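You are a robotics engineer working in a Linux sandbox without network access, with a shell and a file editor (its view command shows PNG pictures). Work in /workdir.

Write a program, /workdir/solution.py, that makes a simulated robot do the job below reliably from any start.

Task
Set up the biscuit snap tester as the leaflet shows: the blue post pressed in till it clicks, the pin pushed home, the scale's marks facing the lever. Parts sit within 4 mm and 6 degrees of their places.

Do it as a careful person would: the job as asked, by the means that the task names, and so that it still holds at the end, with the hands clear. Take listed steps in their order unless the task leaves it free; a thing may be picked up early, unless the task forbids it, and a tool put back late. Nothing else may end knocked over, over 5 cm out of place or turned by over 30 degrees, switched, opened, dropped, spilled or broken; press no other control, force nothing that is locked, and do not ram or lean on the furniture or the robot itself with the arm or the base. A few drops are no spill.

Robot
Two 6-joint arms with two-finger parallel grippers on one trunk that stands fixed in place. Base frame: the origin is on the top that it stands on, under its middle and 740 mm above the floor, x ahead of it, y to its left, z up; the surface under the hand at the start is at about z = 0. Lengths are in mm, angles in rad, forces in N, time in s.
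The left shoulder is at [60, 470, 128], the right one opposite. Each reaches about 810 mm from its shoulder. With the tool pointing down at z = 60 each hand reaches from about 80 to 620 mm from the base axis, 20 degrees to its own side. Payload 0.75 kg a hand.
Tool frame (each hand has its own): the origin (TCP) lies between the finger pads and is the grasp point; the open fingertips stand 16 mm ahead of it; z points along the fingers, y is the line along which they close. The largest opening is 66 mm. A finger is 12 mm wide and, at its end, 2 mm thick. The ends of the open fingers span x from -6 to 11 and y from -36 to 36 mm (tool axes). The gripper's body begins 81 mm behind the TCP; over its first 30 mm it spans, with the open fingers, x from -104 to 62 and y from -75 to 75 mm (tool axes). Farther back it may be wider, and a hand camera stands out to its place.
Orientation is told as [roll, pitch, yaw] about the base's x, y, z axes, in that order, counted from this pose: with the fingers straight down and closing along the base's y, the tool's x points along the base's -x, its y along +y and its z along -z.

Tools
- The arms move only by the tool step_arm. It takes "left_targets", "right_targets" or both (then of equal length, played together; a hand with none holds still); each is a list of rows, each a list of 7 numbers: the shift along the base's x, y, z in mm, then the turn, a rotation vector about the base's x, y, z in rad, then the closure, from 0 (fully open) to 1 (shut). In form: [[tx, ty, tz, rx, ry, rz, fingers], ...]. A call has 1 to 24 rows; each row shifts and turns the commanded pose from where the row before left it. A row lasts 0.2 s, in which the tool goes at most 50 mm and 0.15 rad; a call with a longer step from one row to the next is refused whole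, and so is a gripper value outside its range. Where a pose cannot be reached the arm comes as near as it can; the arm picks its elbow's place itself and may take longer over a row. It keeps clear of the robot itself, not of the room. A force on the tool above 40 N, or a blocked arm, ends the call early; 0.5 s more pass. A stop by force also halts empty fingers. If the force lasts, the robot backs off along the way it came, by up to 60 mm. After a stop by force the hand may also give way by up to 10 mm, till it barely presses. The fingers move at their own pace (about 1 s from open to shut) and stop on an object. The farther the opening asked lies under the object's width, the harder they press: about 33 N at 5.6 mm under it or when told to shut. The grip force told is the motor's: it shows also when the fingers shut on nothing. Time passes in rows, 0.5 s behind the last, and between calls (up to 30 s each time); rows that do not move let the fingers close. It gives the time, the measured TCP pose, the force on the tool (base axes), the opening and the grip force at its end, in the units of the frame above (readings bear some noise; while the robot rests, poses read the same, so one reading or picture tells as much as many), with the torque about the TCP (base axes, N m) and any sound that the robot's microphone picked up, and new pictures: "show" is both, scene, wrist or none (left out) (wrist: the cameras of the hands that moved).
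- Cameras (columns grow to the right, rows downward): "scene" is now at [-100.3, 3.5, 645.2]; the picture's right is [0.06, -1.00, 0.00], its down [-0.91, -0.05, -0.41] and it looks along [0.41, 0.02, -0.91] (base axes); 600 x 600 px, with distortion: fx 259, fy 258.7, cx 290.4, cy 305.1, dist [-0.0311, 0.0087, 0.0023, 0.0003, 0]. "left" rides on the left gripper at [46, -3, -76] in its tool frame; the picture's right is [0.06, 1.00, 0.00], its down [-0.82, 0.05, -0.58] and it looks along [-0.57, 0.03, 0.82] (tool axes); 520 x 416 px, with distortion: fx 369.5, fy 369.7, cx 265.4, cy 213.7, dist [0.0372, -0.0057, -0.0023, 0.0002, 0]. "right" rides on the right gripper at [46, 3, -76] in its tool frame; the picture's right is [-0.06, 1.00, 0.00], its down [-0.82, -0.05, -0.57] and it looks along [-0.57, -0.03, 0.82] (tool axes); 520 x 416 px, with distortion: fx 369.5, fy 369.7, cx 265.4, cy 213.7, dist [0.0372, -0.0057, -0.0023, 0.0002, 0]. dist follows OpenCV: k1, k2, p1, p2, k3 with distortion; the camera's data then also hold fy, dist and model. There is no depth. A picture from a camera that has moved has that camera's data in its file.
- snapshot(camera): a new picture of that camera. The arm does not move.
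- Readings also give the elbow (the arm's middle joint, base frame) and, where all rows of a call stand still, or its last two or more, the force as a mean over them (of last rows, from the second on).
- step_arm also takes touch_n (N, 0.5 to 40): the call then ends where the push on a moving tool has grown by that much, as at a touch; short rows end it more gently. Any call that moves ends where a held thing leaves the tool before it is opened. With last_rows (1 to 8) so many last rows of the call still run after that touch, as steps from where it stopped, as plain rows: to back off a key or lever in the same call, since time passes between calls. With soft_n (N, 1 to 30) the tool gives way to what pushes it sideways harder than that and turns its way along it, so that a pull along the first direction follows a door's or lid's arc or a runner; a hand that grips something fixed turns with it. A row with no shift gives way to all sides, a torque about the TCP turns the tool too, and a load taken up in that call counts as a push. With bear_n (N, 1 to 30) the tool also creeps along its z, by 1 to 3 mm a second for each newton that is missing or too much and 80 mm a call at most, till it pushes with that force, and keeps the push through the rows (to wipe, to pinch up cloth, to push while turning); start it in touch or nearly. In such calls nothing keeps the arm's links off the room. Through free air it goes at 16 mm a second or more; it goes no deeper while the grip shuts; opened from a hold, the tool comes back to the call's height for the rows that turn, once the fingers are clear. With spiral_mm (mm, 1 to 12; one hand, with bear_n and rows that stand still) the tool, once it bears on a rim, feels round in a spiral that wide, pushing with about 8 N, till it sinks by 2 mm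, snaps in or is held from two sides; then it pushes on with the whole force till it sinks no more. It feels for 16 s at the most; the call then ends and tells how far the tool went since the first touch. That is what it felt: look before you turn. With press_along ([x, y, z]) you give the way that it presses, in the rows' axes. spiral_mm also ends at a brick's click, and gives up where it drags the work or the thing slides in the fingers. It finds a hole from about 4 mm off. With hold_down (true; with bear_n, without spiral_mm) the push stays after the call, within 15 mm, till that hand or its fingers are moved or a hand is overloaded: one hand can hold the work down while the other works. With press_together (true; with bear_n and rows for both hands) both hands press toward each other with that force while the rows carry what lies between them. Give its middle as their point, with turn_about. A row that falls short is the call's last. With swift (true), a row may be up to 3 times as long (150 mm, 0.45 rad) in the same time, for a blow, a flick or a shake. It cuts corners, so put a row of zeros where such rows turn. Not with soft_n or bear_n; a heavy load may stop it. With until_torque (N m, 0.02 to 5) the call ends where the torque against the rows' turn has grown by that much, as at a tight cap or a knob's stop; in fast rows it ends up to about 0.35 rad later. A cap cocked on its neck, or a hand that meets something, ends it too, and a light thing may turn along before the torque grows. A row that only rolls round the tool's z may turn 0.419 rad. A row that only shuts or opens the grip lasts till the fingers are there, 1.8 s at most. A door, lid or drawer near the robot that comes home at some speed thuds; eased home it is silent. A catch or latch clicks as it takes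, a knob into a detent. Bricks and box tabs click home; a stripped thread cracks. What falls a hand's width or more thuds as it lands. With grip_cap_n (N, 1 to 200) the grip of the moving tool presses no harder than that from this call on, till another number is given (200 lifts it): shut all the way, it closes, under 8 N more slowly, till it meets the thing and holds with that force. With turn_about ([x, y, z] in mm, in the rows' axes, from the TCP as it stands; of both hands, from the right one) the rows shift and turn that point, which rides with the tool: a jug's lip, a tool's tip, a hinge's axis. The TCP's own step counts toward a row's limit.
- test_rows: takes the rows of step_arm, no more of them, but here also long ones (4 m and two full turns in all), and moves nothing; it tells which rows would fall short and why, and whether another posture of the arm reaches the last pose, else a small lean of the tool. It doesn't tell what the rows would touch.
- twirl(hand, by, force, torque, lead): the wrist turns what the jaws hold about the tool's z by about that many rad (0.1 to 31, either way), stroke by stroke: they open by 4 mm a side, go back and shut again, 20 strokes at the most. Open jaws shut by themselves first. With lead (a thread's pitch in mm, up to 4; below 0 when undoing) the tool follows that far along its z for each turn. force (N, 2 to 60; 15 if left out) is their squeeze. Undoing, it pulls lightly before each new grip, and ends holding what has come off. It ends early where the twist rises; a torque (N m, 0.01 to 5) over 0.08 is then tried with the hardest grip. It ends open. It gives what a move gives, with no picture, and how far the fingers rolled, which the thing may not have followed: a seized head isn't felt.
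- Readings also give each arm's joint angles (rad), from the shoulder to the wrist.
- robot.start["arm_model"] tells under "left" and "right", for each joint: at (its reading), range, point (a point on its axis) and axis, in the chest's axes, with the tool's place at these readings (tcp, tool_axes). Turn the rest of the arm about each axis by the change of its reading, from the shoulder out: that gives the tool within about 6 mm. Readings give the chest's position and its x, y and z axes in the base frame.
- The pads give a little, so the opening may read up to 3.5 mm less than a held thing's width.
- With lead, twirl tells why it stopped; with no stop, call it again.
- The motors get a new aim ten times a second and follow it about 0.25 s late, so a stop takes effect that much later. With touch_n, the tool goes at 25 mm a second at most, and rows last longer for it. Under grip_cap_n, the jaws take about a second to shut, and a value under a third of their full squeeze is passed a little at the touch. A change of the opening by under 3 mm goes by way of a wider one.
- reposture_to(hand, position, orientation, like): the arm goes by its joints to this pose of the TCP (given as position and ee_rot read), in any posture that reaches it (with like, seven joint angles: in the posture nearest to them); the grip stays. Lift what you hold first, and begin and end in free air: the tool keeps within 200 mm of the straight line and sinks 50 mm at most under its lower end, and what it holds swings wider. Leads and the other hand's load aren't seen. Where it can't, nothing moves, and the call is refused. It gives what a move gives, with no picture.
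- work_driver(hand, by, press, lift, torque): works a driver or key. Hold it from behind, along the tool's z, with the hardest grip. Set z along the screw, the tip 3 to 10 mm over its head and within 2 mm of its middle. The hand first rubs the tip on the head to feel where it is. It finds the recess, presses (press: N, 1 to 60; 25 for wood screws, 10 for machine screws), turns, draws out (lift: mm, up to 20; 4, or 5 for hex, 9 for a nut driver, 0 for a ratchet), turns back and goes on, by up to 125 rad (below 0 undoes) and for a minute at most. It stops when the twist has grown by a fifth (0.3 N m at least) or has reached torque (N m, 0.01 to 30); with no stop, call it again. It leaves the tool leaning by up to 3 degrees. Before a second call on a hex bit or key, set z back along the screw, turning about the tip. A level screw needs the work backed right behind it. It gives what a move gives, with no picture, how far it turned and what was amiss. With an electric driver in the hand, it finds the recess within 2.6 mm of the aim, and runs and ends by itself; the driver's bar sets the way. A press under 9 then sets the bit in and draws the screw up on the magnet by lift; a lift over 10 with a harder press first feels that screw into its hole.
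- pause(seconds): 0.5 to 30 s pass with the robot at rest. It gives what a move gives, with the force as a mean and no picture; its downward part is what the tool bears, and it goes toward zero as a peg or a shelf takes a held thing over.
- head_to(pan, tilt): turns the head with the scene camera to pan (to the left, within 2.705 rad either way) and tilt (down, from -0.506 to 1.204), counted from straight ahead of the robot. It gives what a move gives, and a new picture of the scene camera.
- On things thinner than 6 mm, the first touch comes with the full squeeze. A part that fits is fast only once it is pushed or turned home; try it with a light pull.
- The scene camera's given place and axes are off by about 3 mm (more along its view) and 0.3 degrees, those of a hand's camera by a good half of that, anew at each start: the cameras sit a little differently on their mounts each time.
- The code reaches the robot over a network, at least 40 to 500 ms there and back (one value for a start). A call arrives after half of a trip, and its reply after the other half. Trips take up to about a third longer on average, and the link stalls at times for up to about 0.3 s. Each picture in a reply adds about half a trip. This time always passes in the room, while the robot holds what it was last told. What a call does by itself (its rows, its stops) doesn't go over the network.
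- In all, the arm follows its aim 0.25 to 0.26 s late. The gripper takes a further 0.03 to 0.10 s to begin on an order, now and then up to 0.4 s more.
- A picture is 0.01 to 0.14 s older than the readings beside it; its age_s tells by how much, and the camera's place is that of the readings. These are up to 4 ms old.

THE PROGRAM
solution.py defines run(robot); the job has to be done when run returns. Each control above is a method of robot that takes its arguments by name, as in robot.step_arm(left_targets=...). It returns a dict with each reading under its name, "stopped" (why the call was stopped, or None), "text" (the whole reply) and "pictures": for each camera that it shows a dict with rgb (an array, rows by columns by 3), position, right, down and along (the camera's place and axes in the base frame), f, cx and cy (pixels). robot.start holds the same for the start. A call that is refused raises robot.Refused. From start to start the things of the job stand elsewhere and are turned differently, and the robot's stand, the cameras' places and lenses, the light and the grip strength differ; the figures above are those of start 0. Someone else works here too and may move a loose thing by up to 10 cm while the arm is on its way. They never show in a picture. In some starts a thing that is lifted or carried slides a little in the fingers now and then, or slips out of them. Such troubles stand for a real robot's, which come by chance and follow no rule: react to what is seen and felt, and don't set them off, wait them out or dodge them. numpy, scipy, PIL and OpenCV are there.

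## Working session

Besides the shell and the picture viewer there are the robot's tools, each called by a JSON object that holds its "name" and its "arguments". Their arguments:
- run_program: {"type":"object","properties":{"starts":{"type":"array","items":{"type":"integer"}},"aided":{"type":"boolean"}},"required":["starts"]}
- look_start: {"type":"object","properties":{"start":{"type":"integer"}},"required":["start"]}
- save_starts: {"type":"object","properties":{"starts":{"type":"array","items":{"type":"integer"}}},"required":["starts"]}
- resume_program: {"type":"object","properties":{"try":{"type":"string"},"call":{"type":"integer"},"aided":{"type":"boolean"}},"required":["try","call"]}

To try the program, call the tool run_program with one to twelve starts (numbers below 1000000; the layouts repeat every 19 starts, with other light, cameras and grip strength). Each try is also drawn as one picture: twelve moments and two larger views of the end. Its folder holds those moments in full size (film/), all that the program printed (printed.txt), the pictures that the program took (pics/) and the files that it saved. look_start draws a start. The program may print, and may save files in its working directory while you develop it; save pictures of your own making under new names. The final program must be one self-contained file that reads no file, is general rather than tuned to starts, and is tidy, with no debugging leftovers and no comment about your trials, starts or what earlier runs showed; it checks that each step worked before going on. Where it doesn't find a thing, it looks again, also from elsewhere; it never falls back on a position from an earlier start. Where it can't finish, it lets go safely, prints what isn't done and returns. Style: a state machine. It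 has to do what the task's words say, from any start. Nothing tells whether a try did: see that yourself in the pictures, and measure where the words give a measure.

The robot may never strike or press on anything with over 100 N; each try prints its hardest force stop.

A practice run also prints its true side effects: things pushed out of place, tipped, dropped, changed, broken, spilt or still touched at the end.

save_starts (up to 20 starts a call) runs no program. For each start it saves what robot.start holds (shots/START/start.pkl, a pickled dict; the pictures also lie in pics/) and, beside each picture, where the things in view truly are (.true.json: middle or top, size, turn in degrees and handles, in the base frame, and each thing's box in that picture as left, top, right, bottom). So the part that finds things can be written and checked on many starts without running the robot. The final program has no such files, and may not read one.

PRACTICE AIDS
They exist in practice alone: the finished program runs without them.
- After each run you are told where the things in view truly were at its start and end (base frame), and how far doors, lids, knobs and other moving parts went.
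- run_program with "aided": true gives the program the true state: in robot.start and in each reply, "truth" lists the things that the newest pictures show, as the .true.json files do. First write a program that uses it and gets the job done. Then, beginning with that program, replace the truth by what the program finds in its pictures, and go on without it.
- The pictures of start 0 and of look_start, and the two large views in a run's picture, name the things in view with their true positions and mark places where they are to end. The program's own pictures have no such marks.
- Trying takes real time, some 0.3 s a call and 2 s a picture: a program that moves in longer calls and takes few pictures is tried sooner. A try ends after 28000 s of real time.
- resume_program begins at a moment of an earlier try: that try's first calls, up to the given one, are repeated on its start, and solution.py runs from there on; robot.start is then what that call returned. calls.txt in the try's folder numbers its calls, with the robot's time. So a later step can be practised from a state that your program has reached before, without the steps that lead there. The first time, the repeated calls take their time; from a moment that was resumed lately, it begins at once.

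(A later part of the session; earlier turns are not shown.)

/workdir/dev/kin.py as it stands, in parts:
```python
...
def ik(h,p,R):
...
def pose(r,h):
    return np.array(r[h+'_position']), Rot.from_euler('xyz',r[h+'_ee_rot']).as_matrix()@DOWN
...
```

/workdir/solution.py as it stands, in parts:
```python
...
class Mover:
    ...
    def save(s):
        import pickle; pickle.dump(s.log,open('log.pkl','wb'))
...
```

```bash
cd /workdir; ls runs; for s in 16 17 18; do cp $(ls -d runs/*_start$s | tail -1)/tri.pkl data/tri$s.pkl; done; python3 -c "import matplotlib; print(matplotlib.__version__)"; cat > dev/p3.py <<'E'
import pickle,sys; sys.path.insert(0,'dev')
from kin import *
np.set_printoptions(precision=1,suppress=True,linewidth=200)
O=pickle.load(open('data/tri16.pkl','rb')); q0=O[0][0]; print(q0*1000)
for q,r in O:
    qr=ik('left',*pose(r,'left'))
    print(r['clock'],'%4.0f'%((q-q0)[0]*1000),(qr-q0)*1000,(q-qr)*1000,r['left_wrist_force'])
E
python3 dev/p3.py
```

```text
003_start11
004_start4
005_start17
006_start16
006_start17
006_start18
[1109.   419.7 1482.8   -0.  1239.  -514.1]
8.8    0 [ -5.3  -2.8 -13.   18.8  16.8  -9. ] [  5.3   2.8  13.  -18.8 -16.8   9. ] [0.5, -3.3, 4.9]
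11.9    0 [-3.9 -3.4 -8.1 16.3 14.6 -6.9] [  3.9   3.4   8.1 -16.3 -14.6   6.9] [0.0, -0.7, 2.6]
13.0    5 [-4.9 -3.2 -7.4 23.9 13.1 -9.4] [  9.9  -1.8   3.9 -16.4  -5.6  16.9] [1.7, -4.6, 2.0]
14.2   10 [ 1.2 -2.1 -8.6 32.2 17.4  3.2] [  8.8  -7.9   1.6 -17.2  -2.4  11.8] [2.1, -3.5, -0.5]
15.4   15 [ 4.9 -2.2 -8.1 41.8 25.3  6. ] [ 10.1 -12.8  -2.4 -19.3  -2.8  16.5] [-0.3, 0.1, -2.1]
16.6   20 [12.1 -2.9 -8.1 45.3 34.3 12.5] [  7.9 -17.1  -5.9 -15.3  -4.3  17.5] [1.3, -0.7, -2.6]
17.8   25 [ 16.3  -3.  -10.9  52.3  45.6  24. ] [  8.7 -22.   -6.6 -14.8  -8.1  13.5] [-1.1, 5.0, -6.3]
19.0   30 [ 19.3  -3.9 -11.9  63.8  50.5  31.8] [ 10.7 -26.1  -9.1 -18.8  -5.5  13.2] [0.1, 1.1, -5.1]
20.3   35 [ 25.7  -5.1 -17.9  66.7  62.8  40.2] [  9.3 -29.9  -6.6 -14.2 -10.3  12.3] [-0.5, 1.7, -6.5]
21.5   40 [ 31.8 -11.8 -18.3  74.7  65.6  44. ] [  8.2 -28.2  -9.7 -14.7  -5.6  16. ] [0.2, 1.0, -5.6]
22.9   45 [ 36.7 -21.2 -19.2  81.3  67.   54.1] [  8.3 -23.8 -12.3 -13.8   0.5  13.4] [1.7, -1.5, -4.2]
24.0   50 [ 41.4 -24.7 -20.8  91.5  78.9  65.8] [  8.6 -25.3 -14.2 -16.5  -3.9   9.2] [-0.4, 0.9, -5.7]
25.4   45 [ 40.7 -25.2 -22.9  92.   80.5  56.1] [  4.3 -19.8  -8.6 -24.5 -13.   11.4] [0.0, -0.7, -2.7]
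26.5   40 [ 37.2 -26.  -22.8  78.8  75.4  54. ] [  2.8 -14.   -5.2 -18.8 -15.4   6. ] [-0.2, -1.3, -2.2]
27.8   35 [ 31.1 -26.1 -23.6  74.3  67.6  40.7] [  3.9  -8.9  -0.9 -21.8 -15.1  11.8] [0.4, -3.1, 0.4]
28.9   30 [ 26.2 -26.7 -18.3  66.1  50.2  37.1] [  3.8  -3.3  -2.7 -21.1  -5.2   7.9] [2.7, -7.2, 2.5]
30.3   25 [ 20.1 -26.  -18.6  60.6  45.7  23.5] [  4.9   1.    1.1 -23.1  -8.2  14. ] [2.4, -5.8, 2.9]
31.5   20 [ 13.5 -26.5 -15.4  52.8  40.5  16.9] [  6.5   6.5   1.4 -22.8 -10.5  13.1] [-0.4, -0.9, 2.9]
33.0   15 [  8.5 -23.  -15.2  48.2  37.1   8.2] [  6.5   8.    4.7 -25.7 -14.6  14.3] [0.0, -1.5, 4.6]
34.1   10 [  6.2 -17.7 -14.2  34.3  30.6   4. ] [  3.8   7.7   7.2 -19.3 -15.6  11. ] [1.4, -3.8, 3.4]
35.4    5 [ -0.2 -13.3  -9.2  28.1  23.7   0.3] [  5.2   8.3   5.7 -20.6 -16.2   7.2] [-0.3, -0.6, 3.2]
36.5    0 [ -4.9  -9.3  -4.4  23.1  13.7 -12.1] [  4.9   9.3   4.4 -23.1 -13.7  12.1] [-0.3, 0.8, 2.1]
37.8   -5 [-11.4  -3.7  -3.5  14.3  11.7 -19.8] [  6.4   8.7   7.  -21.8 -19.2  12.3] [0.5, -2.4, 3.5]
39.1  -10 [-15.6   1.3   0.7   8.2   2.6 -27.1] [  5.6   8.7   6.3 -23.2 -17.6  12.1] [0.7, -2.1, 5.1]
40.5  -15 [-21.5   6.7   2.5   3.5  -1.3 -40.5] [  6.5   8.3   8.  -26.  -21.2  18. ] [-0.5, -0.8, 3.2]
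41.7  -20 [-24.   10.1   8.  -10.3 -15.9 -41.4] [  4.    9.9   6.  -19.7 -14.1  11.4] [1.2, -2.6, 3.3]
43.0  -25 [-30.6  14.9  11.6 -15.  -21.1 -48.3] [  5.6  10.1   5.9 -22.5 -16.4  10.8] [1.2, -2.8, 3.8]
44.1  -30 [-36.6  21.2  13.  -21.2 -25.7 -59. ] [  6.6   8.8   8.  -23.8 -19.3  14. ] [0.8, -2.9, 4.7]
45.6  -35 [-40.6  25.4  18.3 -26.8 -35.1 -67.9] [  5.6   9.6   6.2 -25.7 -17.4  15.4] [1.6, -3.5, 4.4]
46.8  -40 [-45.9  29.4  22.3 -32.7 -40.9 -79.9] [  5.9  10.6   5.7 -27.3 -19.1  19.9] [-0.6, -1.7, 3.7]
48.0  -35 [-43.9  30.8  21.7 -32.5 -41.4 -67. ] [  8.9   4.2   2.8 -20.  -11.1  14.5] [0.8, -2.3, 2.5]
49.1  -30 [-44.3  30.5  23.2 -24.2 -39.8 -68.3] [ 14.3  -0.5  -2.2 -20.8  -5.2  23.3] [0.1, 0.8, -1.0]
50.4  -25 [-33.1  30.2  23.  -24.9 -33.6 -48. ] [  8.1  -5.2  -5.5 -12.6  -3.9  10.5] [-0.7, 0.6, -2.2]
51.5  -20 [-31.7  30.8  21.4 -12.1 -21.4 -50.1] [ 11.7 -10.8  -7.4 -17.9  -8.6  20.1] [-1.9, 5.3, -4.0]
52.8  -15 [-27.   30.4  19.9  -2.1 -15.  -41.9] [ 12.  -15.4  -9.4 -20.4  -7.5  19.4] [-2.1, 4.4, -4.3]
53.9  -10 [-18.8  30.8  15.8  -2.2  -6.8 -33.5] [  8.8 -20.8  -8.8 -12.8  -8.2  18.5] [-1.0, 3.8, -5.3]
55.2   -5 [-14.3  30.   14.7   6.6  -0.3 -22.9] [  9.3 -25.  -11.2 -14.1  -7.2  15.4] [-0.7, 1.2, -6.0]
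56.5    0 [-11.8  23.7  11.6  20.1   5.8 -16. ] [ 11.8 -23.7 -11.6 -20.1  -5.8  16. ] [2.4, -2.7, -4.1]
57.8    5 [ -5.9  21.1   7.1  24.9  13.1 -13.5] [ 10.9 -26.1 -10.6 -17.4  -5.6  21. ] [-1.0, 2.3, -5.5]
59.0   10 [ 1.6 22.  -2.7 30.  26.3  1.6] [  8.4 -32.   -4.3 -15.  -11.3  13.4] [-0.4, 1.7, -6.0]
62.2   10 [ 2.  19.4 -4.2 29.7 26.8  2.1] [  8.  -29.4  -2.8 -14.7 -11.8  12.9] [0.1, 0.7, -5.5]
64.0   10 [ 2.  18.9 -5.9 30.7 27.3  1.9] [  8.  -28.9  -1.1 -15.7 -12.3  13.1] [0.7, -0.2, -5.0]Traceback (most recent call last):
  File "<string>", line 1, in <module>
    import matplotlib; print(matplotlib.__version__)
    ^^^^^^^^^^^^^^^^^
ModuleNotFoundError: No module named 'matplotlib'
```

```bash
cd /workdir
mkdir -p src; cat > src/10_math.py <<'E'
import cv2
import numpy as np
from scipy.spatial.transform import Rotation

X, Y, Z = np.eye(3)
DEG = np.pi / 180


# ---------------------------------------------------------------- poses (4 x 4, mm and rad)

def rot(vector):
    return Rotation.from_rotvec(vector).as_matrix()


def rotvec(matrix):
    return Rotation.from_matrix(matrix).as_rotvec()


def pose(position=(0, 0, 0), axes=np.eye(3)):
    T = np.eye(4)
    T[:3, :3], T[:3, 3] = axes, position
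    return T


def turn(vector):
    return pose(axes=rot(vector))


def inv(T):
    return np.linalg.inv(T)


def carry(T, points):
    """Points taken from the frame T into its parent frame."""
    return np.asarray(points) @ T[:3, :3].T + T[:3, 3]


def nudge(T, step):
    """T shifted by step[:3] and turned about its own origin by step[3:], in the parent's axes."""
    return pose(T[:3, 3] + step[:3], rot(step[3:]) @ T[:3, :3])


def offset(T, origin):
    """The step that nudges origin to T."""
    return np.r_[T[:3, 3] - origin[:3, 3], rotvec(T[:3, :3] @ origin[:3, :3].T)]


def norm(vectors):
    return np.linalg.norm(vectors, axis=-1)


def unit(vectors):
    return vectors / np.maximum(norm(vectors), 1e-9)[..., None]


def spread(shift, angle):
    """Covariance of a pose from its deviations in mm and degrees."""
    return np.diag(np.r_[np.ones(3) * shift, np.ones(3) * angle * DEG] ** 2)


E
cat > src/20_shapes.py <<'E'
# ---------------------------------------------------------------- shapes

class Block:
    """A box; with an axis, the cylinder that fills it. A hollow one is cut out of the others."""

    def __init__(self, xs, ys, zs, axis=None, fillet=0.0, hollow=False, colour=None, corner=None):
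        self.low, self.high = np.array([s if np.ndim(s) else (-s / 2, s / 2) for s in (xs, ys, zs)], float).T
        self.middle, self.half = (self.low + self.high) / 2, (self.high - self.low) / 2
        self.axis, self.fillet, self.hollow, self.colour = axis, fillet, hollow, colour
        self.corner = fillet if corner is None else corner

    def distance(self, points):
        d = np.abs(points - self.middle)
        if self.axis is None:
            d = d - self.half
        else:
            a, b, c = np.roll([0, 1, 2], -self.axis)
            d = np.stack([d[..., a] - self.half[a], np.hypot(d[..., b], d[..., c]) - self.half[b]], -1)
        return norm(np.maximum(d, 0)) + np.minimum(d.max(-1), 0)

    def span(self, eye, rays, grow):
        """Where the rays eye + t * ray, t from 0 to 1, enter and leave the block."""
        half, eye = np.maximum(self.half + grow, 0.01), eye - self.middle
        rays = np.where(np.abs(rays) < 1e-9, 1e-9, rays)
        t0, t1 = (-half - eye) / rays, (half - eye) / rays
        enter, leave = np.minimum(t0, t1).max(1), np.maximum(t0, t1).min(1)
        if self.axis is not None:
            flat = np.arange(3) != self.axis
            a, b = (rays[:, flat] ** 2).sum(1), rays[:, flat] @ eye[flat]
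            root = np.sqrt(np.maximum(b * b - a * (eye[flat] @ eye[flat] - half[flat][0] ** 2), 0))
            enter, leave = np.maximum(enter, (-b - root) / a), np.minimum(leave, (root - b) / a)
        return np.maximum(enter, 0), np.minimum(leave, 1)

    def rims(self, pitch):
        """Points on the edges, each with the normals of its two faces and its fillet."""
        axes = np.eye(3)
        if self.axis is not None:
            a, b, c = np.roll([0, 1, 2], -self.axis)
            for angle in np.linspace(0, 2 * np.pi, max(24, int(7 * round(self.half[b]) / pitch)), endpoint=False):
                out = np.cos(angle) * axes[b] + np.sin(angle) * axes[c]
                for end in (axes[a], -axes[a]):
                    yield self.middle + (out + end) * self.half, out, end, self.fillet
            return
        for a, b, c in ((0, 1, 2), (1, 2, 0), (2, 0, 1)):
            length = max(self.half[a] - max(0.8, self.fillet if a == 2 else self.corner), 0)
            for along in np.linspace(-length, length, max(2, int(2 * round(self.half[a]) / pitch))):
                for u in (axes[b], -axes[b]):
                    for w in (axes[c], -axes[c]):
                        yield (self.middle + along * axes[a] + (u + w) * self.half, u, w,
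                               self.corner if a == 2 else self.fillet)


class Shape:
    """A thing made of blocks, with the edges that a camera can see of it."""

    PITCH = 1.5

    def __init__(self, colour, *blocks):
        self.colour = colour
        self.solids = [b for b in blocks if not b.hollow]
        self.hollows = [b for b in blocks if b.hollow]
        self.low = np.min([b.low for b in self.solids], 0)
        self.high = np.max([b.high for b in self.solids], 0)
        self.middle, self.radius = (self.low + self.high) / 2, norm(self.high - self.low) / 2
        rims = [rim + (b.colour or colour,) for b in blocks for rim in b.rims(self.PITCH)]
        point, u, w, fillet, colours = (np.array(column) for column in zip(*rims))
        signs = np.array([(1, 1), (1, -1), (-1, 1), (-1, -1)])
        filled = np.stack([self.holds(point + 0.2 * (a * u + b * w)) for a, b in signs], 1)
        keep = filled.sum(1) == 1
        sign = -signs[filled.argmax(1)]
        self.point, self.fillet, self.colours = point[keep], fillet[keep], colours[keep]
        self.u, self.w = (u * sign[:, :1])[keep], (w * sign[:, 1:])[keep]
        self.flanks = [b for b in self.solids if b.axis is not None]

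    def distance(self, points):
        return np.min([b.distance(points) for b in self.solids], 0)

    def holds(self, points):
        inside = self.distance(points) < 0
        for block in self.hollows:
            inside &= block.distance(points) > 0
        return inside

    def hides(self, eye, points, grow):
        rays, hidden = points - eye, np.zeros(len(points), bool)
        gaps = [b.span(eye, rays, 0.3 - min(grow, 0)) for b in self.hollows]
        for block in self.solids:
            enter, leave = block.span(eye, rays, min(grow, 0) if gaps else grow)
            depth = leave - enter
            for a, b in gaps:
                depth = depth - np.maximum(np.minimum(b, leave) - np.maximum(a, enter), 0)
            hidden |= depth > 1e-4
        return hidden

    def outline(self, eye):
        """Visible edge points with their tangents, outward normals, colours and whether they are contours."""
        sight = unit(eye - self.point)
        a, b = (self.u * sight).sum(1), (self.w * sight).sum(1)
        seen, contour = np.maximum(a, b) > 0.05, np.minimum(a, b) < 0.05
        out = unit(np.where(contour[:, None], np.abs(b)[:, None] * self.u + np.abs(a)[:, None] * self.w,
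                            self.u + self.w))
        point = self.point + self.fillet[:, None] * (out - self.u - self.w)
        rows = [[v[seen] for v in (point, np.cross(self.u, self.w), out, self.colours, contour)]]
        for block in self.flanks:
            axis, radius = np.eye(3)[block.axis], block.half[block.axis - 1]
            toward = (eye - block.middle) * (1 - axis)
            lean = min(radius / max(norm(toward), 1e-6), 1)
            along = np.arange(1 - block.half[block.axis], block.half[block.axis] - 0.9, self.PITCH)
            for side in (1, -1) if lean < 1 else ():
                out = lean * unit(toward) + side * np.sqrt(1 - lean ** 2) * np.cross(axis, unit(toward))
                rows.append([block.middle + radius * out + along[:, None] * axis]
                            + [np.repeat([v], len(along), 0) for v in (axis, out, block.colour or self.colour, True)])
        rows = [np.concatenate(column) for column in zip(*rows)]
        free = ~self.hides(eye, rows[0] + 0.9 * rows[2], -0.3)
        return [column[free] for column in rows]


E
cat > src/21_models.py <<'E'
def pocket(x, y, length, width, floor):
    return Block((x - length / 2, x + length / 2), (y - width / 2, y + width / 2), (floor, 20), hollow=True)


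def disc(width, height):
    return Shape("brass", Block(width, width, (0, height), axis=2, fillet=0.6),
                 Block(10, 10, (0, height), axis=2, hollow=True))


SHAPES = {
    "base": Shape("white", Block(310, 120, (0, 20)), pocket(-110, 0, 28, 34, 5), pocket(0, 0, 73, 41, 8),
                  pocket(0, 32, 46, 14, 5), pocket(0, -32, 46, 14, 5), pocket(65, 0, 18, 30, 5),
                  pocket(120, 46, 46, 18, 5)),
    "cup": Shape("white", Block(70, 38, (0, 28), fillet=1, corner=4), Block(65, 33, (2.5, 28), hollow=True, fillet=1, corner=2)),
    "support": Shape("red", Block(44, 12, (0, 40), fillet=0.6), Block((-22, -16), 12, (40, 45), fillet=1),
                     Block((16, 22), 12, (40, 45), fillet=1)),
    "guide": Shape("green", Block(16, 28, (0, 50), fillet=0.6), Block(16, (-14, -6.5), (50, 85), fillet=2, corner=0.6),
                   Block(16, (6.5, 14), (50, 85), fillet=2, corner=0.6)),
    "pivot": Shape("blue", Block(26, 32, (0, 62), fillet=0.6), Block(26, (-16, -6.5), (62, 87), fillet=2, corner=0.6),
                   Block(26, (6.5, 16), (62, 87), fillet=2, corner=0.6), Block(9, 32, (67.5, 76.5), axis=1, hollow=True)),
    "scale": Shape("white", Block(44, 16, (0, 16), fillet=0.8), Block(44, 5, (16, 100), fillet=0.8)),
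    "biscuit": Shape("wood", Block(29, 82, (0, 11), fillet=1.5, corner=2)),
    "rest": Shape("wood", Block(60, 100, (0, 3))),
    "lever": Shape("metal", Block((-120, 121), 10, 16), Block((-139.5, -120), 26, 20, colour="dark"),
                   Block((121, 139.5), 18, 16), Block((125.7, 134.7), 9, 16, axis=2, hollow=True),
                   Block((-109, -100), 10, 9, axis=1, hollow=True)),
    "pin": Shape("brass", Block(18, (-16, 0), 18, axis=1, fillet=1), Block(8, (0, 38), 8, axis=1, fillet=2, colour="metal")),
    "holder": Shape("wood", Block(200, 120, (0, 18))),
    "carrier": Shape("dark", Block(52, 52, (12, 16), axis=2), Block(8, 8, (16, 60), axis=2, fillet=2, colour="metal"),
                     Block(8, 8, (0, 12), axis=2, colour="metal")),
    "large": disc(50, 12), "medium": disc(37, 12), "small": disc(28, 11),
}


E
cat > src/30_vision.py <<'E'
# ---------------------------------------------------------------- pictures

def ramp(value, low, high):
    return np.clip((value - low) / (high - low), 0, 1)


class Picture:
    """A camera picture, freed of its colour cast, with the maps that the searches use."""

    HUES = {"red": (2, 13, 0.36), "green": (135, 55, 0.28), "blue": (218, 25, 0.34), "brass": (44, 16, 0.5),
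            "wood": (33, 15, 0.26)}
    BINS = 8

    def __init__(self, data):
        rgb = np.asarray(data["rgb"], np.float32)[..., :3]
        few = rgb[::4, ::4].reshape(-1, 3)
        grey = few[(few.min(1) > 0.68 * few.max(1)) & (few.min(1) > 15) & (few.max(1) < 245)]
        cast = np.median(grey / grey.mean(1, keepdims=True), 0) if len(grey) > 200 else np.ones(3)
        self.rgb = cv2.GaussianBlur(rgb / cast.astype(np.float32), (0, 0), 0.6)
        self.size = np.array(rgb.shape[1::-1])
        self.focal = np.array([data["f"], data.get("fy", data["f"])])
        self.centre = np.array([data["cx"], data["cy"]])
        self.lens = np.array(data.get("dist", np.zeros(5)), float)
        self.maps = {}

    def project(self, points):
        depth = np.maximum(points[..., 2], 1.0)
        x, y = np.clip(points[..., 0] / depth, -2, 2), np.clip(points[..., 1] / depth, -2, 2)
        k1, k2, p1, p2, k3 = self.lens
        r = x * x + y * y
        k = 1 + r * (k1 + r * (k2 + r * k3))
        return np.stack([x * k + 2 * p1 * x * y + p2 * (r + 2 * x * x),
                         y * k + 2 * p2 * x * y + p1 * (r + 2 * y * y)], -1) * self.focal + self.centre

    def rays(self, pixels):
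        pixels = np.asarray(pixels, float)
        rays = np.concatenate([(pixels - self.centre) / self.focal, np.ones_like(pixels[..., :1])], -1)
        for _ in range(5):
            rays[..., :2] += (pixels - self.project(rays)) / self.focal
        return rays

    def within(self, pixels, border=3):
        return np.all((pixels >= border) & (pixels < self.size - border), -1)

    def colour(self, name):
        """How well each pixel suits a colour, from 0 to 1."""
        if name not in self.maps:
            hue, saturation, value = cv2.split(cv2.cvtColor(self.rgb + 3, cv2.COLOR_RGB2HSV))
            if name in self.HUES:
                middle, width, least = self.HUES[name]
                fit = (ramp(np.abs((hue - middle + 180) % 360 - 180), 1.3 * width, 0.8 * width)
                       * ramp(saturation, least - 0.1, least + 0.05))
            else:
                table = np.percentile(value[::4, ::4], 35)
                fit = {"white": ramp(saturation, 0.38, 0.25) * ramp(value, 0.9 * min(table, 60), 1.5 * min(table, 60)),
                       "dark": ramp(saturation, 0.38, 0.25) * ramp(value, 150, 100),
                       "metal": np.ones_like(value)}[name]
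            self.maps[name] = fit.astype(np.float32)
        return self.maps[name]

    def edges(self):
        """For each direction, how near each pixel is to an edge with that normal."""
        if "edges" not in self.maps:
            gx, gy = (cv2.Sobel(self.rgb, cv2.CV_32F, *d, scale=1 / 8) for d in ((1, 0), (0, 1)))
            layers = np.stack([contrast(gx * np.cos(a) + gy * np.sin(a), self.rgb)
                               for a in np.arange(self.BINS, dtype=np.float32) * np.pi / self.BINS])
            best = layers.max(0) + 1e-6
            layers = (best / (best + 0.04) * ramp(layers / best, 0.75, 0.93)).astype(np.float32)
            self.maps["edges"] = np.stack([cv2.GaussianBlur(cv2.dilate(v, np.ones((3, 3))), (0, 0), 1.2) for v in layers])
        return self.maps["edges"]


def contrast(slope, rgb):
    """Edge strength from a colour slope: relative to the brightness, with changes of hue counting more."""
    light = slope.mean(-1)
    tint = ((slope - light[..., None]) ** 2).sum(-1)
    return np.sqrt(light ** 2 + 2 * tint) / (rgb.mean(-1) + 25)


def sample(image, pixels):
    pixels = pixels.astype(np.float32)
    return cv2.remap(image, pixels[..., 0], pixels[..., 1], cv2.INTER_LINEAR, borderMode=cv2.BORDER_REPLICATE)


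class Outline:
    """The edges of a shape at the pose T (camera frame) as they should show in a picture."""

    def __init__(self, picture, shape, T, screens=(), most=500):
        self.picture, self.T = picture, T
        rows = shape.outline(inv(T)[:3, 3])
        points = carry(T, rows[0])
        pixels = picture.project(points)
        along = picture.project(points + 0.1 * rows[1] @ T[:3, :3].T) - pixels
        length = norm(along) * 10 * shape.PITCH
        keep = np.flatnonzero(picture.within(pixels) & (points[:, 2] > 20) & (length > 0.1))
        for screen, place, grow in screens:
            back = inv(place)
            keep = keep[~screen.hides(back[:3, 3], carry(back, points[keep]), grow)]
        self.share = len(keep) / max(len(points), 1)
        length = np.minimum(length[keep], 5)
        self.length = length.sum()
        step = max(self.length / most, 1.0)
        keep = keep[np.flatnonzero(np.diff(np.r_[0, np.cumsum(length) // step]))]
        self.weight = self.length / max(len(keep), 1)
        self.local, self.tangent, out, self.colours, self.contour = (column[keep] for column in rows)
        self.pixels, self.normal = pixels[keep], unit(along[keep, ::-1] * [1, -1])
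        outward = picture.project(points[keep] + 0.1 * out @ T[:3, :3].T) - self.pixels
        self.normal *= np.where((outward * self.normal).sum(1) < 0, -1, 1)[:, None]

    def slopes(self, T):
        """How far each edge point lies along its normal at the pose T, and how that changes with T."""
        points = carry(T, self.local)
        moved = ((self.picture.project(points) - self.pixels) * self.normal).sum(1)
        n = self.normal * self.picture.focal / points[:, 2:]
        n = np.c_[n, -(n * points[:, :2]).sum(1) / points[:, 2]]
        return moved, np.c_[n, np.cross(points - T[:3, 3], n)]

    def tint(self, pixels):
        """How well the picture has each edge's own colour at these pixels (one row for each edge point)."""
        fit = np.ones(pixels.shape[:2], np.float32)
        for name in set(self.colours):
            rows = self.colours == name
            fit[rows] = sample(self.picture.colour(name), pixels[rows])
        return fit

    def crossings(self, reach):
        """Edges of the picture along each normal: their distances and their credit."""
        steps = np.arange(-reach - 3, reach + 3.1, 0.5)
        line = self.pixels[:, None] + steps[:, None] * self.normal[:, None]
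        side = (self.normal[:, ::-1] * [1, -1])[:, None] * min(self.weight / 2.5, 1.5)
        rgb = sum(sample(self.picture.rgb, line + k * side) for k in (-1, 0, 1)) / 3
        slope = rgb[:, 6:-4] - rgb[:, 4:-6]
        sharp = contrast(slope, np.zeros(3))
        before, here, after = sharp[:, :-2], sharp[:, 1:-1], sharp[:, 2:]
        peak = (here > before) & (here >= after)
        where = steps[6:-6] + 0.25 * peak * (after - before) / np.maximum(2 * here - before - after, 1e-9)
        strength = contrast(slope, rgb[:, 5:-5])[:, 1:-1]
        tint = self.tint(line)
        inner, outer = tint[:, 2:-10], tint[:, 11:-1]
        vivid = (np.isin(self.colours, ("red", "green", "blue", "brass")) & self.contour)[:, None]
        credit = strength ** 2 / (strength ** 2 + 0.022 ** 2) * (0.15 + 0.85 * inner) * (1 - 0.5 * vivid * outer)
        return where, credit * peak

    def best_shift(self, reach):
        """The shift of the whole outline, in pixels, that lays it best on the picture's edges."""
        picture, rows = self.picture, slice(None, None, max(len(self.pixels) // 120, 1))
        grid = np.arange(-(reach // 2) * 2, reach + 1, 2, dtype=int)
        shifts = np.stack(np.meshgrid(grid, grid), -1).reshape(-1, 2)
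        normal = self.normal[rows]
        layer = np.round(np.arctan2(normal[:, 1], normal[:, 0]) * picture.BINS / np.pi).astype(int) % picture.BINS
        at = np.round(self.pixels[rows]).astype(int)[:, None] + shifts
        u, v = np.clip(at, 0, picture.size - 1).transpose(2, 0, 1)
        tint = np.ones(u.shape, np.float32)
        for name in set(self.colours[rows]):
            same = self.colours[rows] == name
            tint[same] = sample(picture.colour(name), at[same] - 2 * normal[same, None])
        score = np.where(picture.within(at, 0), picture.edges()[layer[:, None], v, u] * (0.2 + 0.8 * tint), 0.3)
        score = np.average(score, 0, np.where(self.contour[rows], 1, 0.5)) - 0.04 * (norm(shifts) / reach) ** 2
        return shifts[score.argmax()], score.max()


class Match:
    """A shape laid onto a picture's edges, starting at T and held to a prior pose by its covariance."""

    def __init__(self, picture, shape, T, prior, cov, screens, widths=(3.0, 1.6, 0.9, 0.7)):
        self.T, self.score, self.length, self.share, self.surprise = T, 0.0, 0.0, 0.0, 0.0
        stiffness = np.linalg.inv(cov)
        for width in widths:
            outline = Outline(picture, shape, T, screens)
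            if len(outline.pixels) < 12:
                return
            where, credit = outline.crossings(np.ceil(2.5 * width))
            trust = np.where(outline.contour, 1, 0.4) * outline.weight / 4
            for _ in range(4):
                moved, J = outline.slopes(T)
                gap = where - moved[:, None]
                near = credit * np.exp(-0.5 * (gap / width) ** 2)
                vote = (near * credit) ** 2
                miss = (vote * gap).sum(1) / (vote.sum(1) + 1e-12)
                weight = trust * near.max(1) / (near.max(1) + 0.15) / max(width, 0.8) ** 2
                self.information, self.pull = J.T @ (J * weight[:, None]), J.T @ (weight * miss)
                step = np.linalg.solve(self.information + stiffness, self.pull - stiffness @ offset(T, prior))
                self.T, T = T, nudge(T, step)
        self.outline, self.miss, self.weight = outline, miss, weight
        self.hits = (credit * np.exp(-0.5 * (gap / 1.1) ** 2)).max(1)
        self.score, self.length, self.share = np.average(self.hits, weights=trust), outline.length, outline.share
        self.surprise = offset(self.T, prior) @ stiffness @ offset(self.T, prior)

    @property
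    def merit(self):
        return self.score - 0.003 * self.surprise


def match(picture, shape, prior, cov, screens=()):
    """The best match of a shape near a prior pose (camera frame), searched as widely as cov asks."""
    best = Match(picture, shape, prior, prior, cov, screens)
    outline = Outline(picture, shape, prior, screens)
    if len(outline.pixels) < 12:
        return best
    draws = np.random.default_rng(0).standard_normal((24, 6)) @ np.linalg.cholesky(cov).T
    moves = np.array([picture.project(carry(nudge(prior, d), outline.local)) - outline.pixels for d in draws])
    sway = np.sqrt((moves.mean(1) ** 2).sum(1).mean())
    warp = np.sqrt(((moves - moves.mean(1, keepdims=True)) ** 2).sum(2).mean())
    if sway + warp < 2.5:
        return best
    seeds = []
    for draw in [np.zeros(6)] + list(draws[:int(np.clip(4 * (warp - 1), 0, 24))]):
        T = nudge(prior, draw)
        middle, wanted = carry(T, outline.local.mean(0)), carry(prior, outline.local.mean(0))
        T[:3, 3] += wanted * middle[2] / wanted[2] - middle
        trial = Outline(picture, shape, T, screens, 200)
        if len(trial.pixels) >= 12:
            shift, score = trial.best_shift(int(np.clip(2.5 * sway, 6, 60)))
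            T[:2, 3] += shift * middle[2] / picture.focal
            seeds.append((score, T))
    seeds.sort(key=lambda seed: -seed[0])
    return max([best] + [Match(picture, shape, T, prior, cov, screens, (4.0, 2.5, 1.5, 0.9, 0.7)) for _, T in seeds[:4]],
               key=lambda m: m.merit)


E
cat > dev/lib.py <<'E'
import glob,os,pickle,sys,time
import numpy as np
from PIL import Image, ImageDraw
for _f in sorted(glob.glob('/workdir/src/*.py')): exec(compile(open(_f).read(),_f,'exec'))
np.set_printoptions(precision=2,suppress=True,linewidth=200)
TN={'tester base':'base','guide post':'guide','biscuit support':'support','crumb cup':'cup','scale plate':'scale','finger biscuit':'biscuit','lever arm':'lever','pivot pin':'pin','weight carrier':'carrier','large weight':'large','medium weight':'medium','small weight':'small','pivot post':'pivot','leaflet':'leaflet','lever holder':'holder','biscuit rest':'rest'}
def tpose(t):
    n=TN[t['name']]; R=rot(Z*t['yaw']*DEG)
    off={'lever':[0,0,-5],'pin':[0,11,0]}.get(n,[0,0,t['size'][2]/2])
    p=np.array(t['centre'])-R@off
    if n not in('lever','pin') and t['tilt']==0: p[2]=t['foot_top_z'][0]
    return n,pose(p,R)
def campose(p):
    R=np.array([p['right'],p['down'],p['along']]).T; u,_,v=np.linalg.svd(R)
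    return pose(p['position'],u@v)
def draw(rgb,ms,sc=3,crop=None,rot180=True,gamma=.7):
    a=(255*(np.clip(rgb,0,255)/255.)**gamma).astype(np.uint8)
    im=Image.fromarray(a).resize((int(a.shape[1]*sc),int(a.shape[0]*sc)),Image.BICUBIC); d=ImageDraw.Draw(im); P=[]
    for m in ms:
        o=getattr(m,'outline',m)
        if not hasattr(o,'local'): continue
        px=o.picture.project(carry(m.T,o.local)); P.append(px)
        for k,(u,v) in enumerate((px+.5)*sc-.5):
            ok=m.hits[k]>.4 if hasattr(m,'hits') else True
            d.rectangle([u-.5,v-.5,u+.5,v+.5],fill=(0,255,255) if ok else (255,0,255))
    if crop and P:
        P=np.concatenate(P); c=(P.min(0)+P.max(0))/2*sc; im=im.crop((int(c[0]-crop[0]/2),int(c[1]-crop[1]/2),int(c[0]-crop[0]/2)+crop[0],int(c[1]-crop[1]/2)+crop[1]))
    return im.rotate(180) if rot180 else im
def sheet(ims,cols,out='/workdir/pics/m.png',labels=None):
    w=max(i.width for i in ims);h=max(i.height for i in ims)
    M=Image.new('RGB',(w*min(cols,len(ims)),h*((len(ims)+cols-1)//cols)))
    for j,im in enumerate(ims):
        M.paste(im,((j%cols)*w,(j//cols)*h))
        if labels: ImageDraw.Draw(M).text(((j%cols)*w+2,(j//cols)*h+2),str(labels[j]),fill=(255,255,0))
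    M.save(out)
E
cat > dev/f1.py <<'E'
from lib import *
V=pickle.load(open('data/views17.pkl','rb'))
ims=[];lab=[];res={}
for i,(n,az,el,h,t,r) in enumerate(V):
    pic=Picture(r['pictures'][h]); C=campose(r['pictures'][h]); n,W=tpose(t)
    T=inv(C)@W; A=np.eye(6); p=T[:3,3]-[0,0,60]; A[:3,3:]=-np.cross(np.eye(3),p)
    cov=A@spread(6,3)@A.T+spread(1,1)
    t0=time.time(); m=match(pic,SHAPES[n],T,cov)
    d=offset(W@inv(m.T),C); res[i]=m.T
    print(i,n,'%.2f %.0f %.1f'%(m.score,m.length,m.surprise),d[:3],d[3:]/DEG,'%.2fs'%(time.time()-t0))
    if n=='base': ims.append(draw(r['pictures'][h]['rgb'],[m],1.2)); lab.append(i)
sheet(ims[:6],3,labels=lab); pickle.dump(res,open('data/fit17.pkl','wb'))
E
python3 dev/f1.py
```

```text
0 guide 0.85 879 5.3 [6.34 1.4  0.82] [ 3.15  0.73 -6.43] 1.00s
1 guide 0.83 853 4.2 [-0.56  5.27 -0.43] [ 1.8   1.28 -5.71] 1.01s
2 guide 0.77 908 3.7 [-6.25 -4.52 -0.01] [ 0.44  0.06 -5.94] 1.06s
3 guide 0.84 838 4.0 [ 0.84 -8.74  4.35] [ 2.31 -1.18 -5.38] 1.04s
4 pivot 0.86 1012 4.4 [-1.46 -7.39  0.21] [ 0.8  -0.7  -6.47] 1.05s
5 pivot 0.80 1021 4.2 [ 5.87 -0.46 -0.6 ] [ 1.93 -0.07 -6.09] 0.99s
6 pivot 0.78 1019 5.8 [ 5.72  7.28 -0.05] [ 3.03  0.26 -5.91] 1.10s
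7 pivot 0.79 1066 4.0 [-3.66  1.18 -1.55] [ 1.35  0.5  -5.88] 1.13s
8 scale 0.49 837 7.4 [12.32 -9.7   9.83] [ 5.08  2.26 -3.05] 1.23s
9 scale 0.76 965 5.2 [ 2.69  4.75 -3.59] [ 0.71 -0.71 -5.85] 1.27s
10 scale 0.77 880 4.1 [-4.1   1.37 -2.53] [-0.36 -1.83 -5.24] 1.33s
11 scale 0.71 897 8.7 [ 8.47 -9.09  3.62] [ 3.71 -3.18 -7.46] 1.25s
12 support 0.83 553 4.6 [ 5.09 -5.09 -0.53] [ 1.64  0.56 -6.33] 0.75s
13 support 0.88 540 3.7 [3.02 3.6  1.21] [ 2.46  2.09 -5.05] 0.56s
14 support 0.85 518 4.9 [-3.59  7.13 -2.42] [ 0.89  0.85 -5.92] 0.49s
15 cup 0.78 1034 4.1 [-4.64 -3.66 -2.8 ] [ 2.1   1.15 -5.71] 0.96s
16 cup 0.82 1074 5.1 [ 5.91 -8.39  4.58] [ 3.74  1.18 -5.55] 0.88s
17 cup 0.85 1058 6.5 [ 5.23 -2.77  7.21] [ 4.03  3.31 -5.55] 0.78s
18 biscuit 0.92 524 5.4 [ 9.23 -0.82  4.26] [ 2.55  2.58 -6.13] 0.54s
19 biscuit 0.94 434 3.5 [-1.57  6.66  1.28] [ 0.35  1.27 -5.38] 0.53s
20 biscuit 0.92 548 5.1 [-11.39  -1.54   2.64] [ 0.32 -1.54 -5.98] 0.55s
21 biscuit 0.88 584 12.2 [  3.07 -23.88   7.42] [ 6.93  1.   -5.27] 0.53s
22 base 0.72 2071 4.5 [ 5.95 -1.05 -0.72] [ 1.81 -1.21 -6.18] 1.39s
23 base 0.52 1589 25.0 [ 25.85 -21.11  17.23] [ 6.91  7.63 -3.41] 1.50s
24 base 0.59 1347 4.5 [ 5.75 -4.07 -4.64] [ 1.63  0.45 -5.74] 1.40s
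25 base 0.75 1973 4.7 [ 7.7  -0.42 -1.06] [ 1.64 -0.83 -5.99] 1.36s
26 base 0.54 2708 6.2 [-0.08  9.94 -5.46] [ 1.01 -2.07 -6.12] 1.35s
27 base 0.75 1235 4.9 [ 5.7  -5.39 -0.87] [ 2.4  -1.24 -5.89] 1.33s
28 base 0.61 2272 4.8 [-2.55  0.96 -6.63] [ 2.13 -2.51 -5.47] 1.50s
29 base 0.77 1642 3.6 [ 2.93  0.24 -0.66] [ 1.58 -1.56 -5.38] 1.02s
30 base 0.68 2348 4.3 [ 0.65  6.37 -4.78] [ 0.82 -1.83 -5.55] 1.38s
31 carrier 0.81 701 1.0 [ 1.61 -4.    0.1 ] [ 2.12  1.73 -0.7 ] 0.64s
32 carrier 0.86 700 1.2 [3.9  1.26 3.22] [-1.35  1.6  -1.02] 0.83s
33 carrier 0.86 740 1.2 [-1.22 -4.94 -0.26] [-0.04 -1.02 -1.29] 0.87s
34 medium 0.80 511 2.0 [ 0.16 -4.37  3.58] [-1.55  0.45 -1.45] 0.50s
35 medium 0.86 489 2.3 [ 4.   -3.21  6.21] [-2.41  1.04 -0.44] 0.37s
36 small 0.82 450 1.8 [ 2.35 -5.87  5.15] [-0.27  0.91 -0.6 ] 0.26s
37 small 0.86 413 3.1 [ 3.73 -4.4   6.29] [-2.54  1.05 -1.15] 0.27s
38 lever 0.64 1444 7.5 [  3.75 -14.57  -0.67] [ 4.69 -0.7  -2.63] 1.21s
39 lever 0.64 1304 29.3 [ 15.49 -29.27 -10.  ] [8.58 3.97 1.98] 1.38s
40 lever 0.60 873 6.8 [ 1.16  8.64 13.14] [-6.28 -1.03 -1.36] 0.87s
41 lever 0.75 783 8.6 [  4.85  -3.55 -14.78] [-2.9   0.28 -4.4 ] 0.82s
42 lever 0.57 1097 6.0 [ -2.52  -3.08 -14.  ] [ 0.18 -2.04 -3.56] 1.25s
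43 lever 0.73 960 10.1 [-15.9   -0.32  -9.85] [-2.68 -4.49 -3.88] 1.27s
44 lever 0.81 1588 21.2 [ 19.69  19.53 -10.04] [ 0.62  2.17 -4.29] 1.67s
45 lever 0.50 1408 45.1 [-13.07  44.91 -22.79] [-1.24 -4.05 -4.18] 1.50s
46 lever 0.78 758 39.8 [  6.39   1.6  -38.4 ] [ 1.6   2.78 -4.04] 0.98s
47 pin 0.71 375 2.0 [ 4.88 -0.02  0.87] [-1.25  0.16 -4.02] 0.32s
48 pin 0.72 399 2.7 [-3.7  -0.14  0.61] [-1.89 -0.48 -4.01] 0.41s
49 pin 0.56 389 1.0 [-2.77 -2.72  3.03] [-1.18 -1.97 -0.32] 0.38s
50 pin 0.67 437 1.7 [ 4.76 -4.73 -1.85] [-1.33  1.22 -2.79] 0.44s
```

View /workdir/pics/m.png

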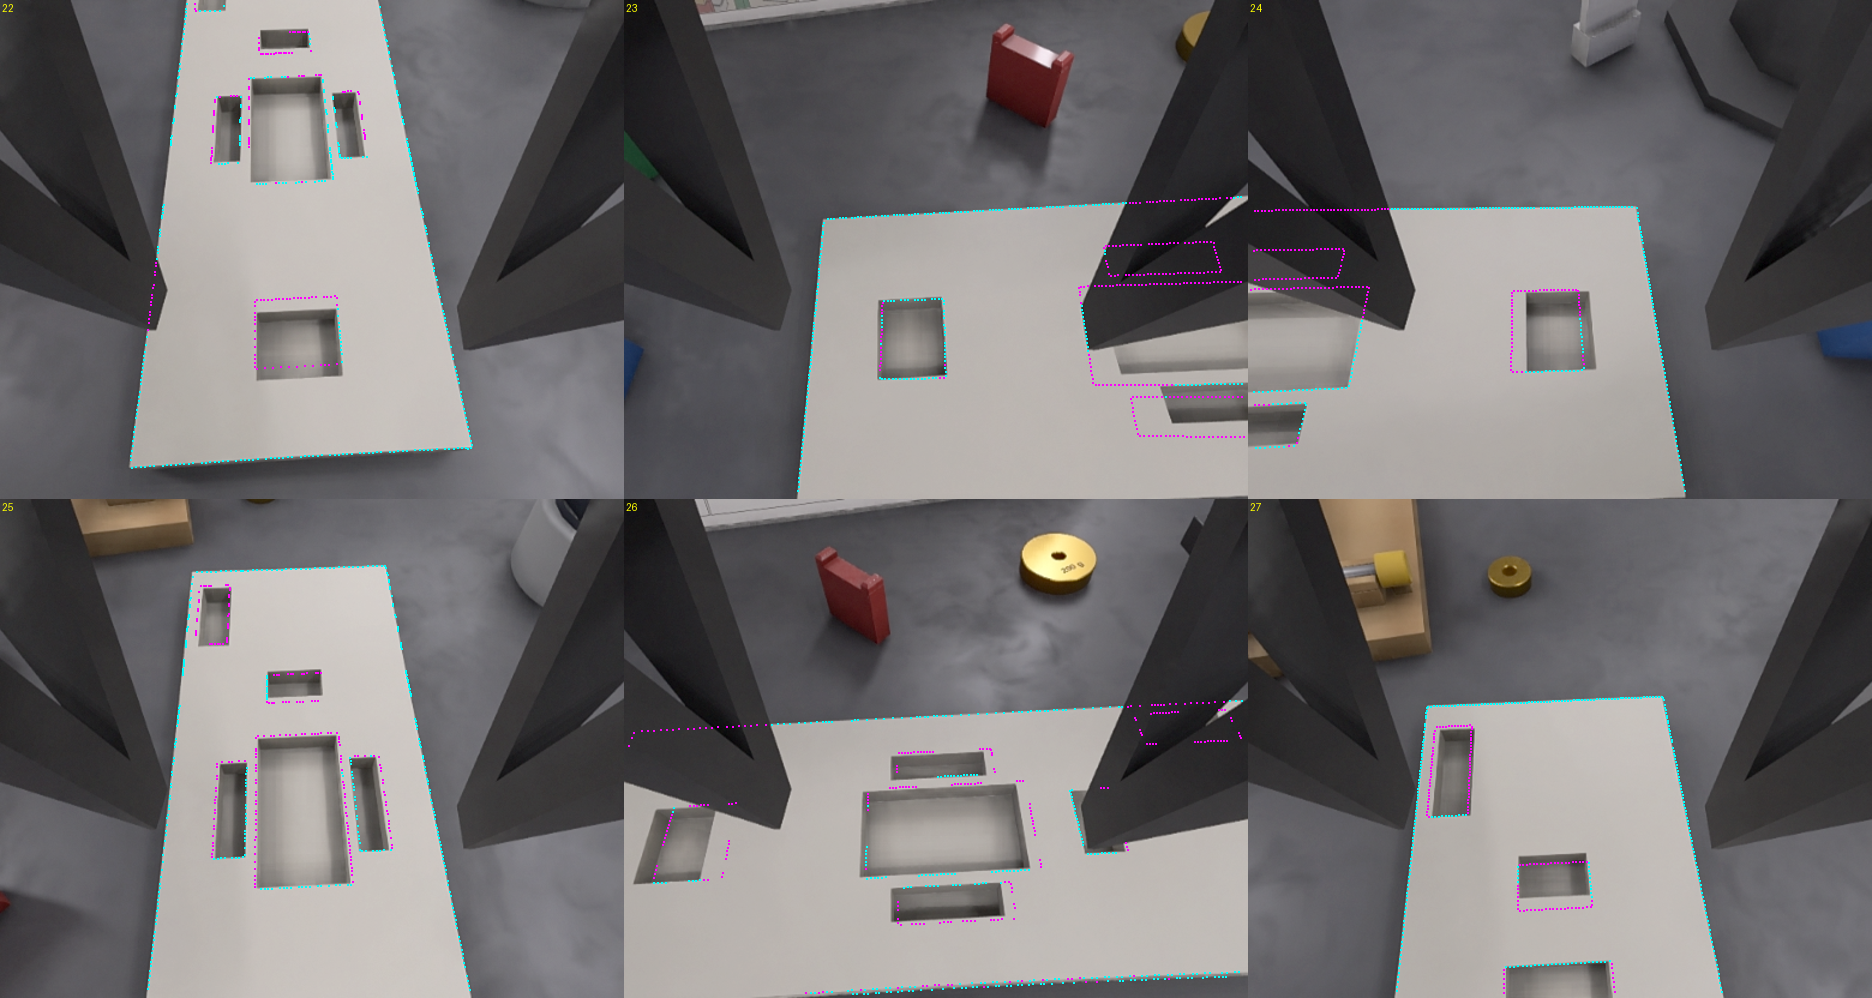

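```bash
cd /workdir; cat > dev/f2.py <<'E'
from lib import *
V=pickle.load(open('data/views17.pkl','rb'))
ims=[]
for h in('left','right'):
    A=np.stack([v[5]['pictures'][h]['rgb'] for v in V if v[3]==h]).astype(float)
    mean=A.mean(0); r=[v[5] for v in V if v[3]==h][0]
    pic=Picture(r['pictures'][h]); C=campose(r['pictures'][h])
    Tl=pose(r[h+'_position'],Rotation.from_euler('xyz',r[h+'_ee_rot']).as_matrix()@np.diag([-1.,1,-1])); M=inv(Tl)@C
    print(np.round(M,4).tolist(),r[h+'_width'])
    for s in(1,-1):
        xs=np.arange(-50,40,.2); zs=np.arange(-70,25,.2); G=np.stack(np.meshgrid(xs,zs),-1); P=np.stack([G[...,0],G[...,0]*0+s*33,G[...,1]],-1)
        px=pic.project(carry(inv(M),P)); im=sample(mean.astype(np.float32),px)*pic.within(px,0)[...,None]
        im=Image.fromarray((255*np.clip(im/110,0,1)**.7).astype(np.uint8)); d=ImageDraw.Draw(im)
        for x in range(-50,40,10):
            for z in range(-70,25,10): d.ellipse([(x+50)*5-1,(z+70)*5-1,(x+50)*5+1,(z+70)*5+1],fill=(255,0,0) if x or z else (0,255,0))
        ims.append(im)
sheet(ims,4)
E
python3 dev/f2.py; python3 - <<'E'
import pickle,numpy as np
from scipy.spatial.transform import Rotation
for i in (0,1,5,9):
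    r=pickle.load(open(f'/workdir/shots/{i}/start.pkl','rb'))
    for h in('left','right'):
        p=r['pictures'][h]; R=Rotation.from_euler('xyz',r[h+'_ee_rot']).as_matrix()@np.diag([-1.,1,-1])
        print(np.round(R.T@(p['position']-r[h+'_position']),1),np.round(R.T@p['along'],3),p['f'],p['cx'],p['cy'],p['dist'],r[h+'_ee_rot'])
E
```

```text
[[0.0605, -0.8165, -0.5741, 46.5875], [0.9982, 0.0485, 0.0363, -1.8957], [-0.0018, -0.5753, 0.818, -76.2744], [0.0, 0.0, 0.0, 1.0]] 65.9
[[-0.0595, -0.816, -0.575, 46.1286], [0.9982, -0.049, -0.0338, 2.6708], [-0.0006, -0.576, 0.8175, -75.8927], [0.0, 0.0, 0.0, 1.0]] 65.8
[ 45.4  -2.1 -76. ] [-0.575  0.034  0.817] 369.5 265.4 213.7 [ 0.0372 -0.0057 -0.0023  0.0002  0.    ] [0.005, 0.011, 0.0]
[ 46.    3.3 -76.2] [-0.574 -0.035  0.818] 369.5 265.4 213.7 [ 0.0372 -0.0057 -0.0023  0.0002  0.    ] [-0.01, 0.005, 0.0]
[ 45.3  -2.2 -76.4] [-0.575  0.035  0.817] 369.5 265.4 213.7 [ 0.0372 -0.0057 -0.0023  0.0002  0.    ] [0.007, 0.009, -0.002]
[ 46.    3.2 -76.3] [-0.574 -0.034  0.818] 369.5 265.4 213.7 [ 0.0372 -0.0057 -0.0023  0.0002  0.    ] [-0.012, 0.007, 0.0]
[ 45.4  -2.5 -76.6] [-0.574  0.036  0.818] 369.5 265.4 213.7 [ 0.0372 -0.0057 -0.0023  0.0002  0.    ] [0.01, 0.007, 0.0]
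[ 46.1   2.9 -76.2] [-0.574 -0.033  0.818] 369.5 265.4 213.7 [ 0.0372 -0.0057 -0.0023  0.0002  0.    ] [-0.007, 0.007, 0.001]
[ 47.2  -4.  -76.3] [-0.574  0.034  0.818] 369.5 265.4 213.7 [ 0.0372 -0.0057 -0.0023  0.0002  0.    ] [0.003, 0.011, 0.0]
[ 46.9   2.3 -76.2] [-0.574 -0.036  0.818] 369.5 265.4 213.7 [ 0.0372 -0.0057 -0.0023  0.0002  0.    ] [-0.012, 0.006, 0.002]
```

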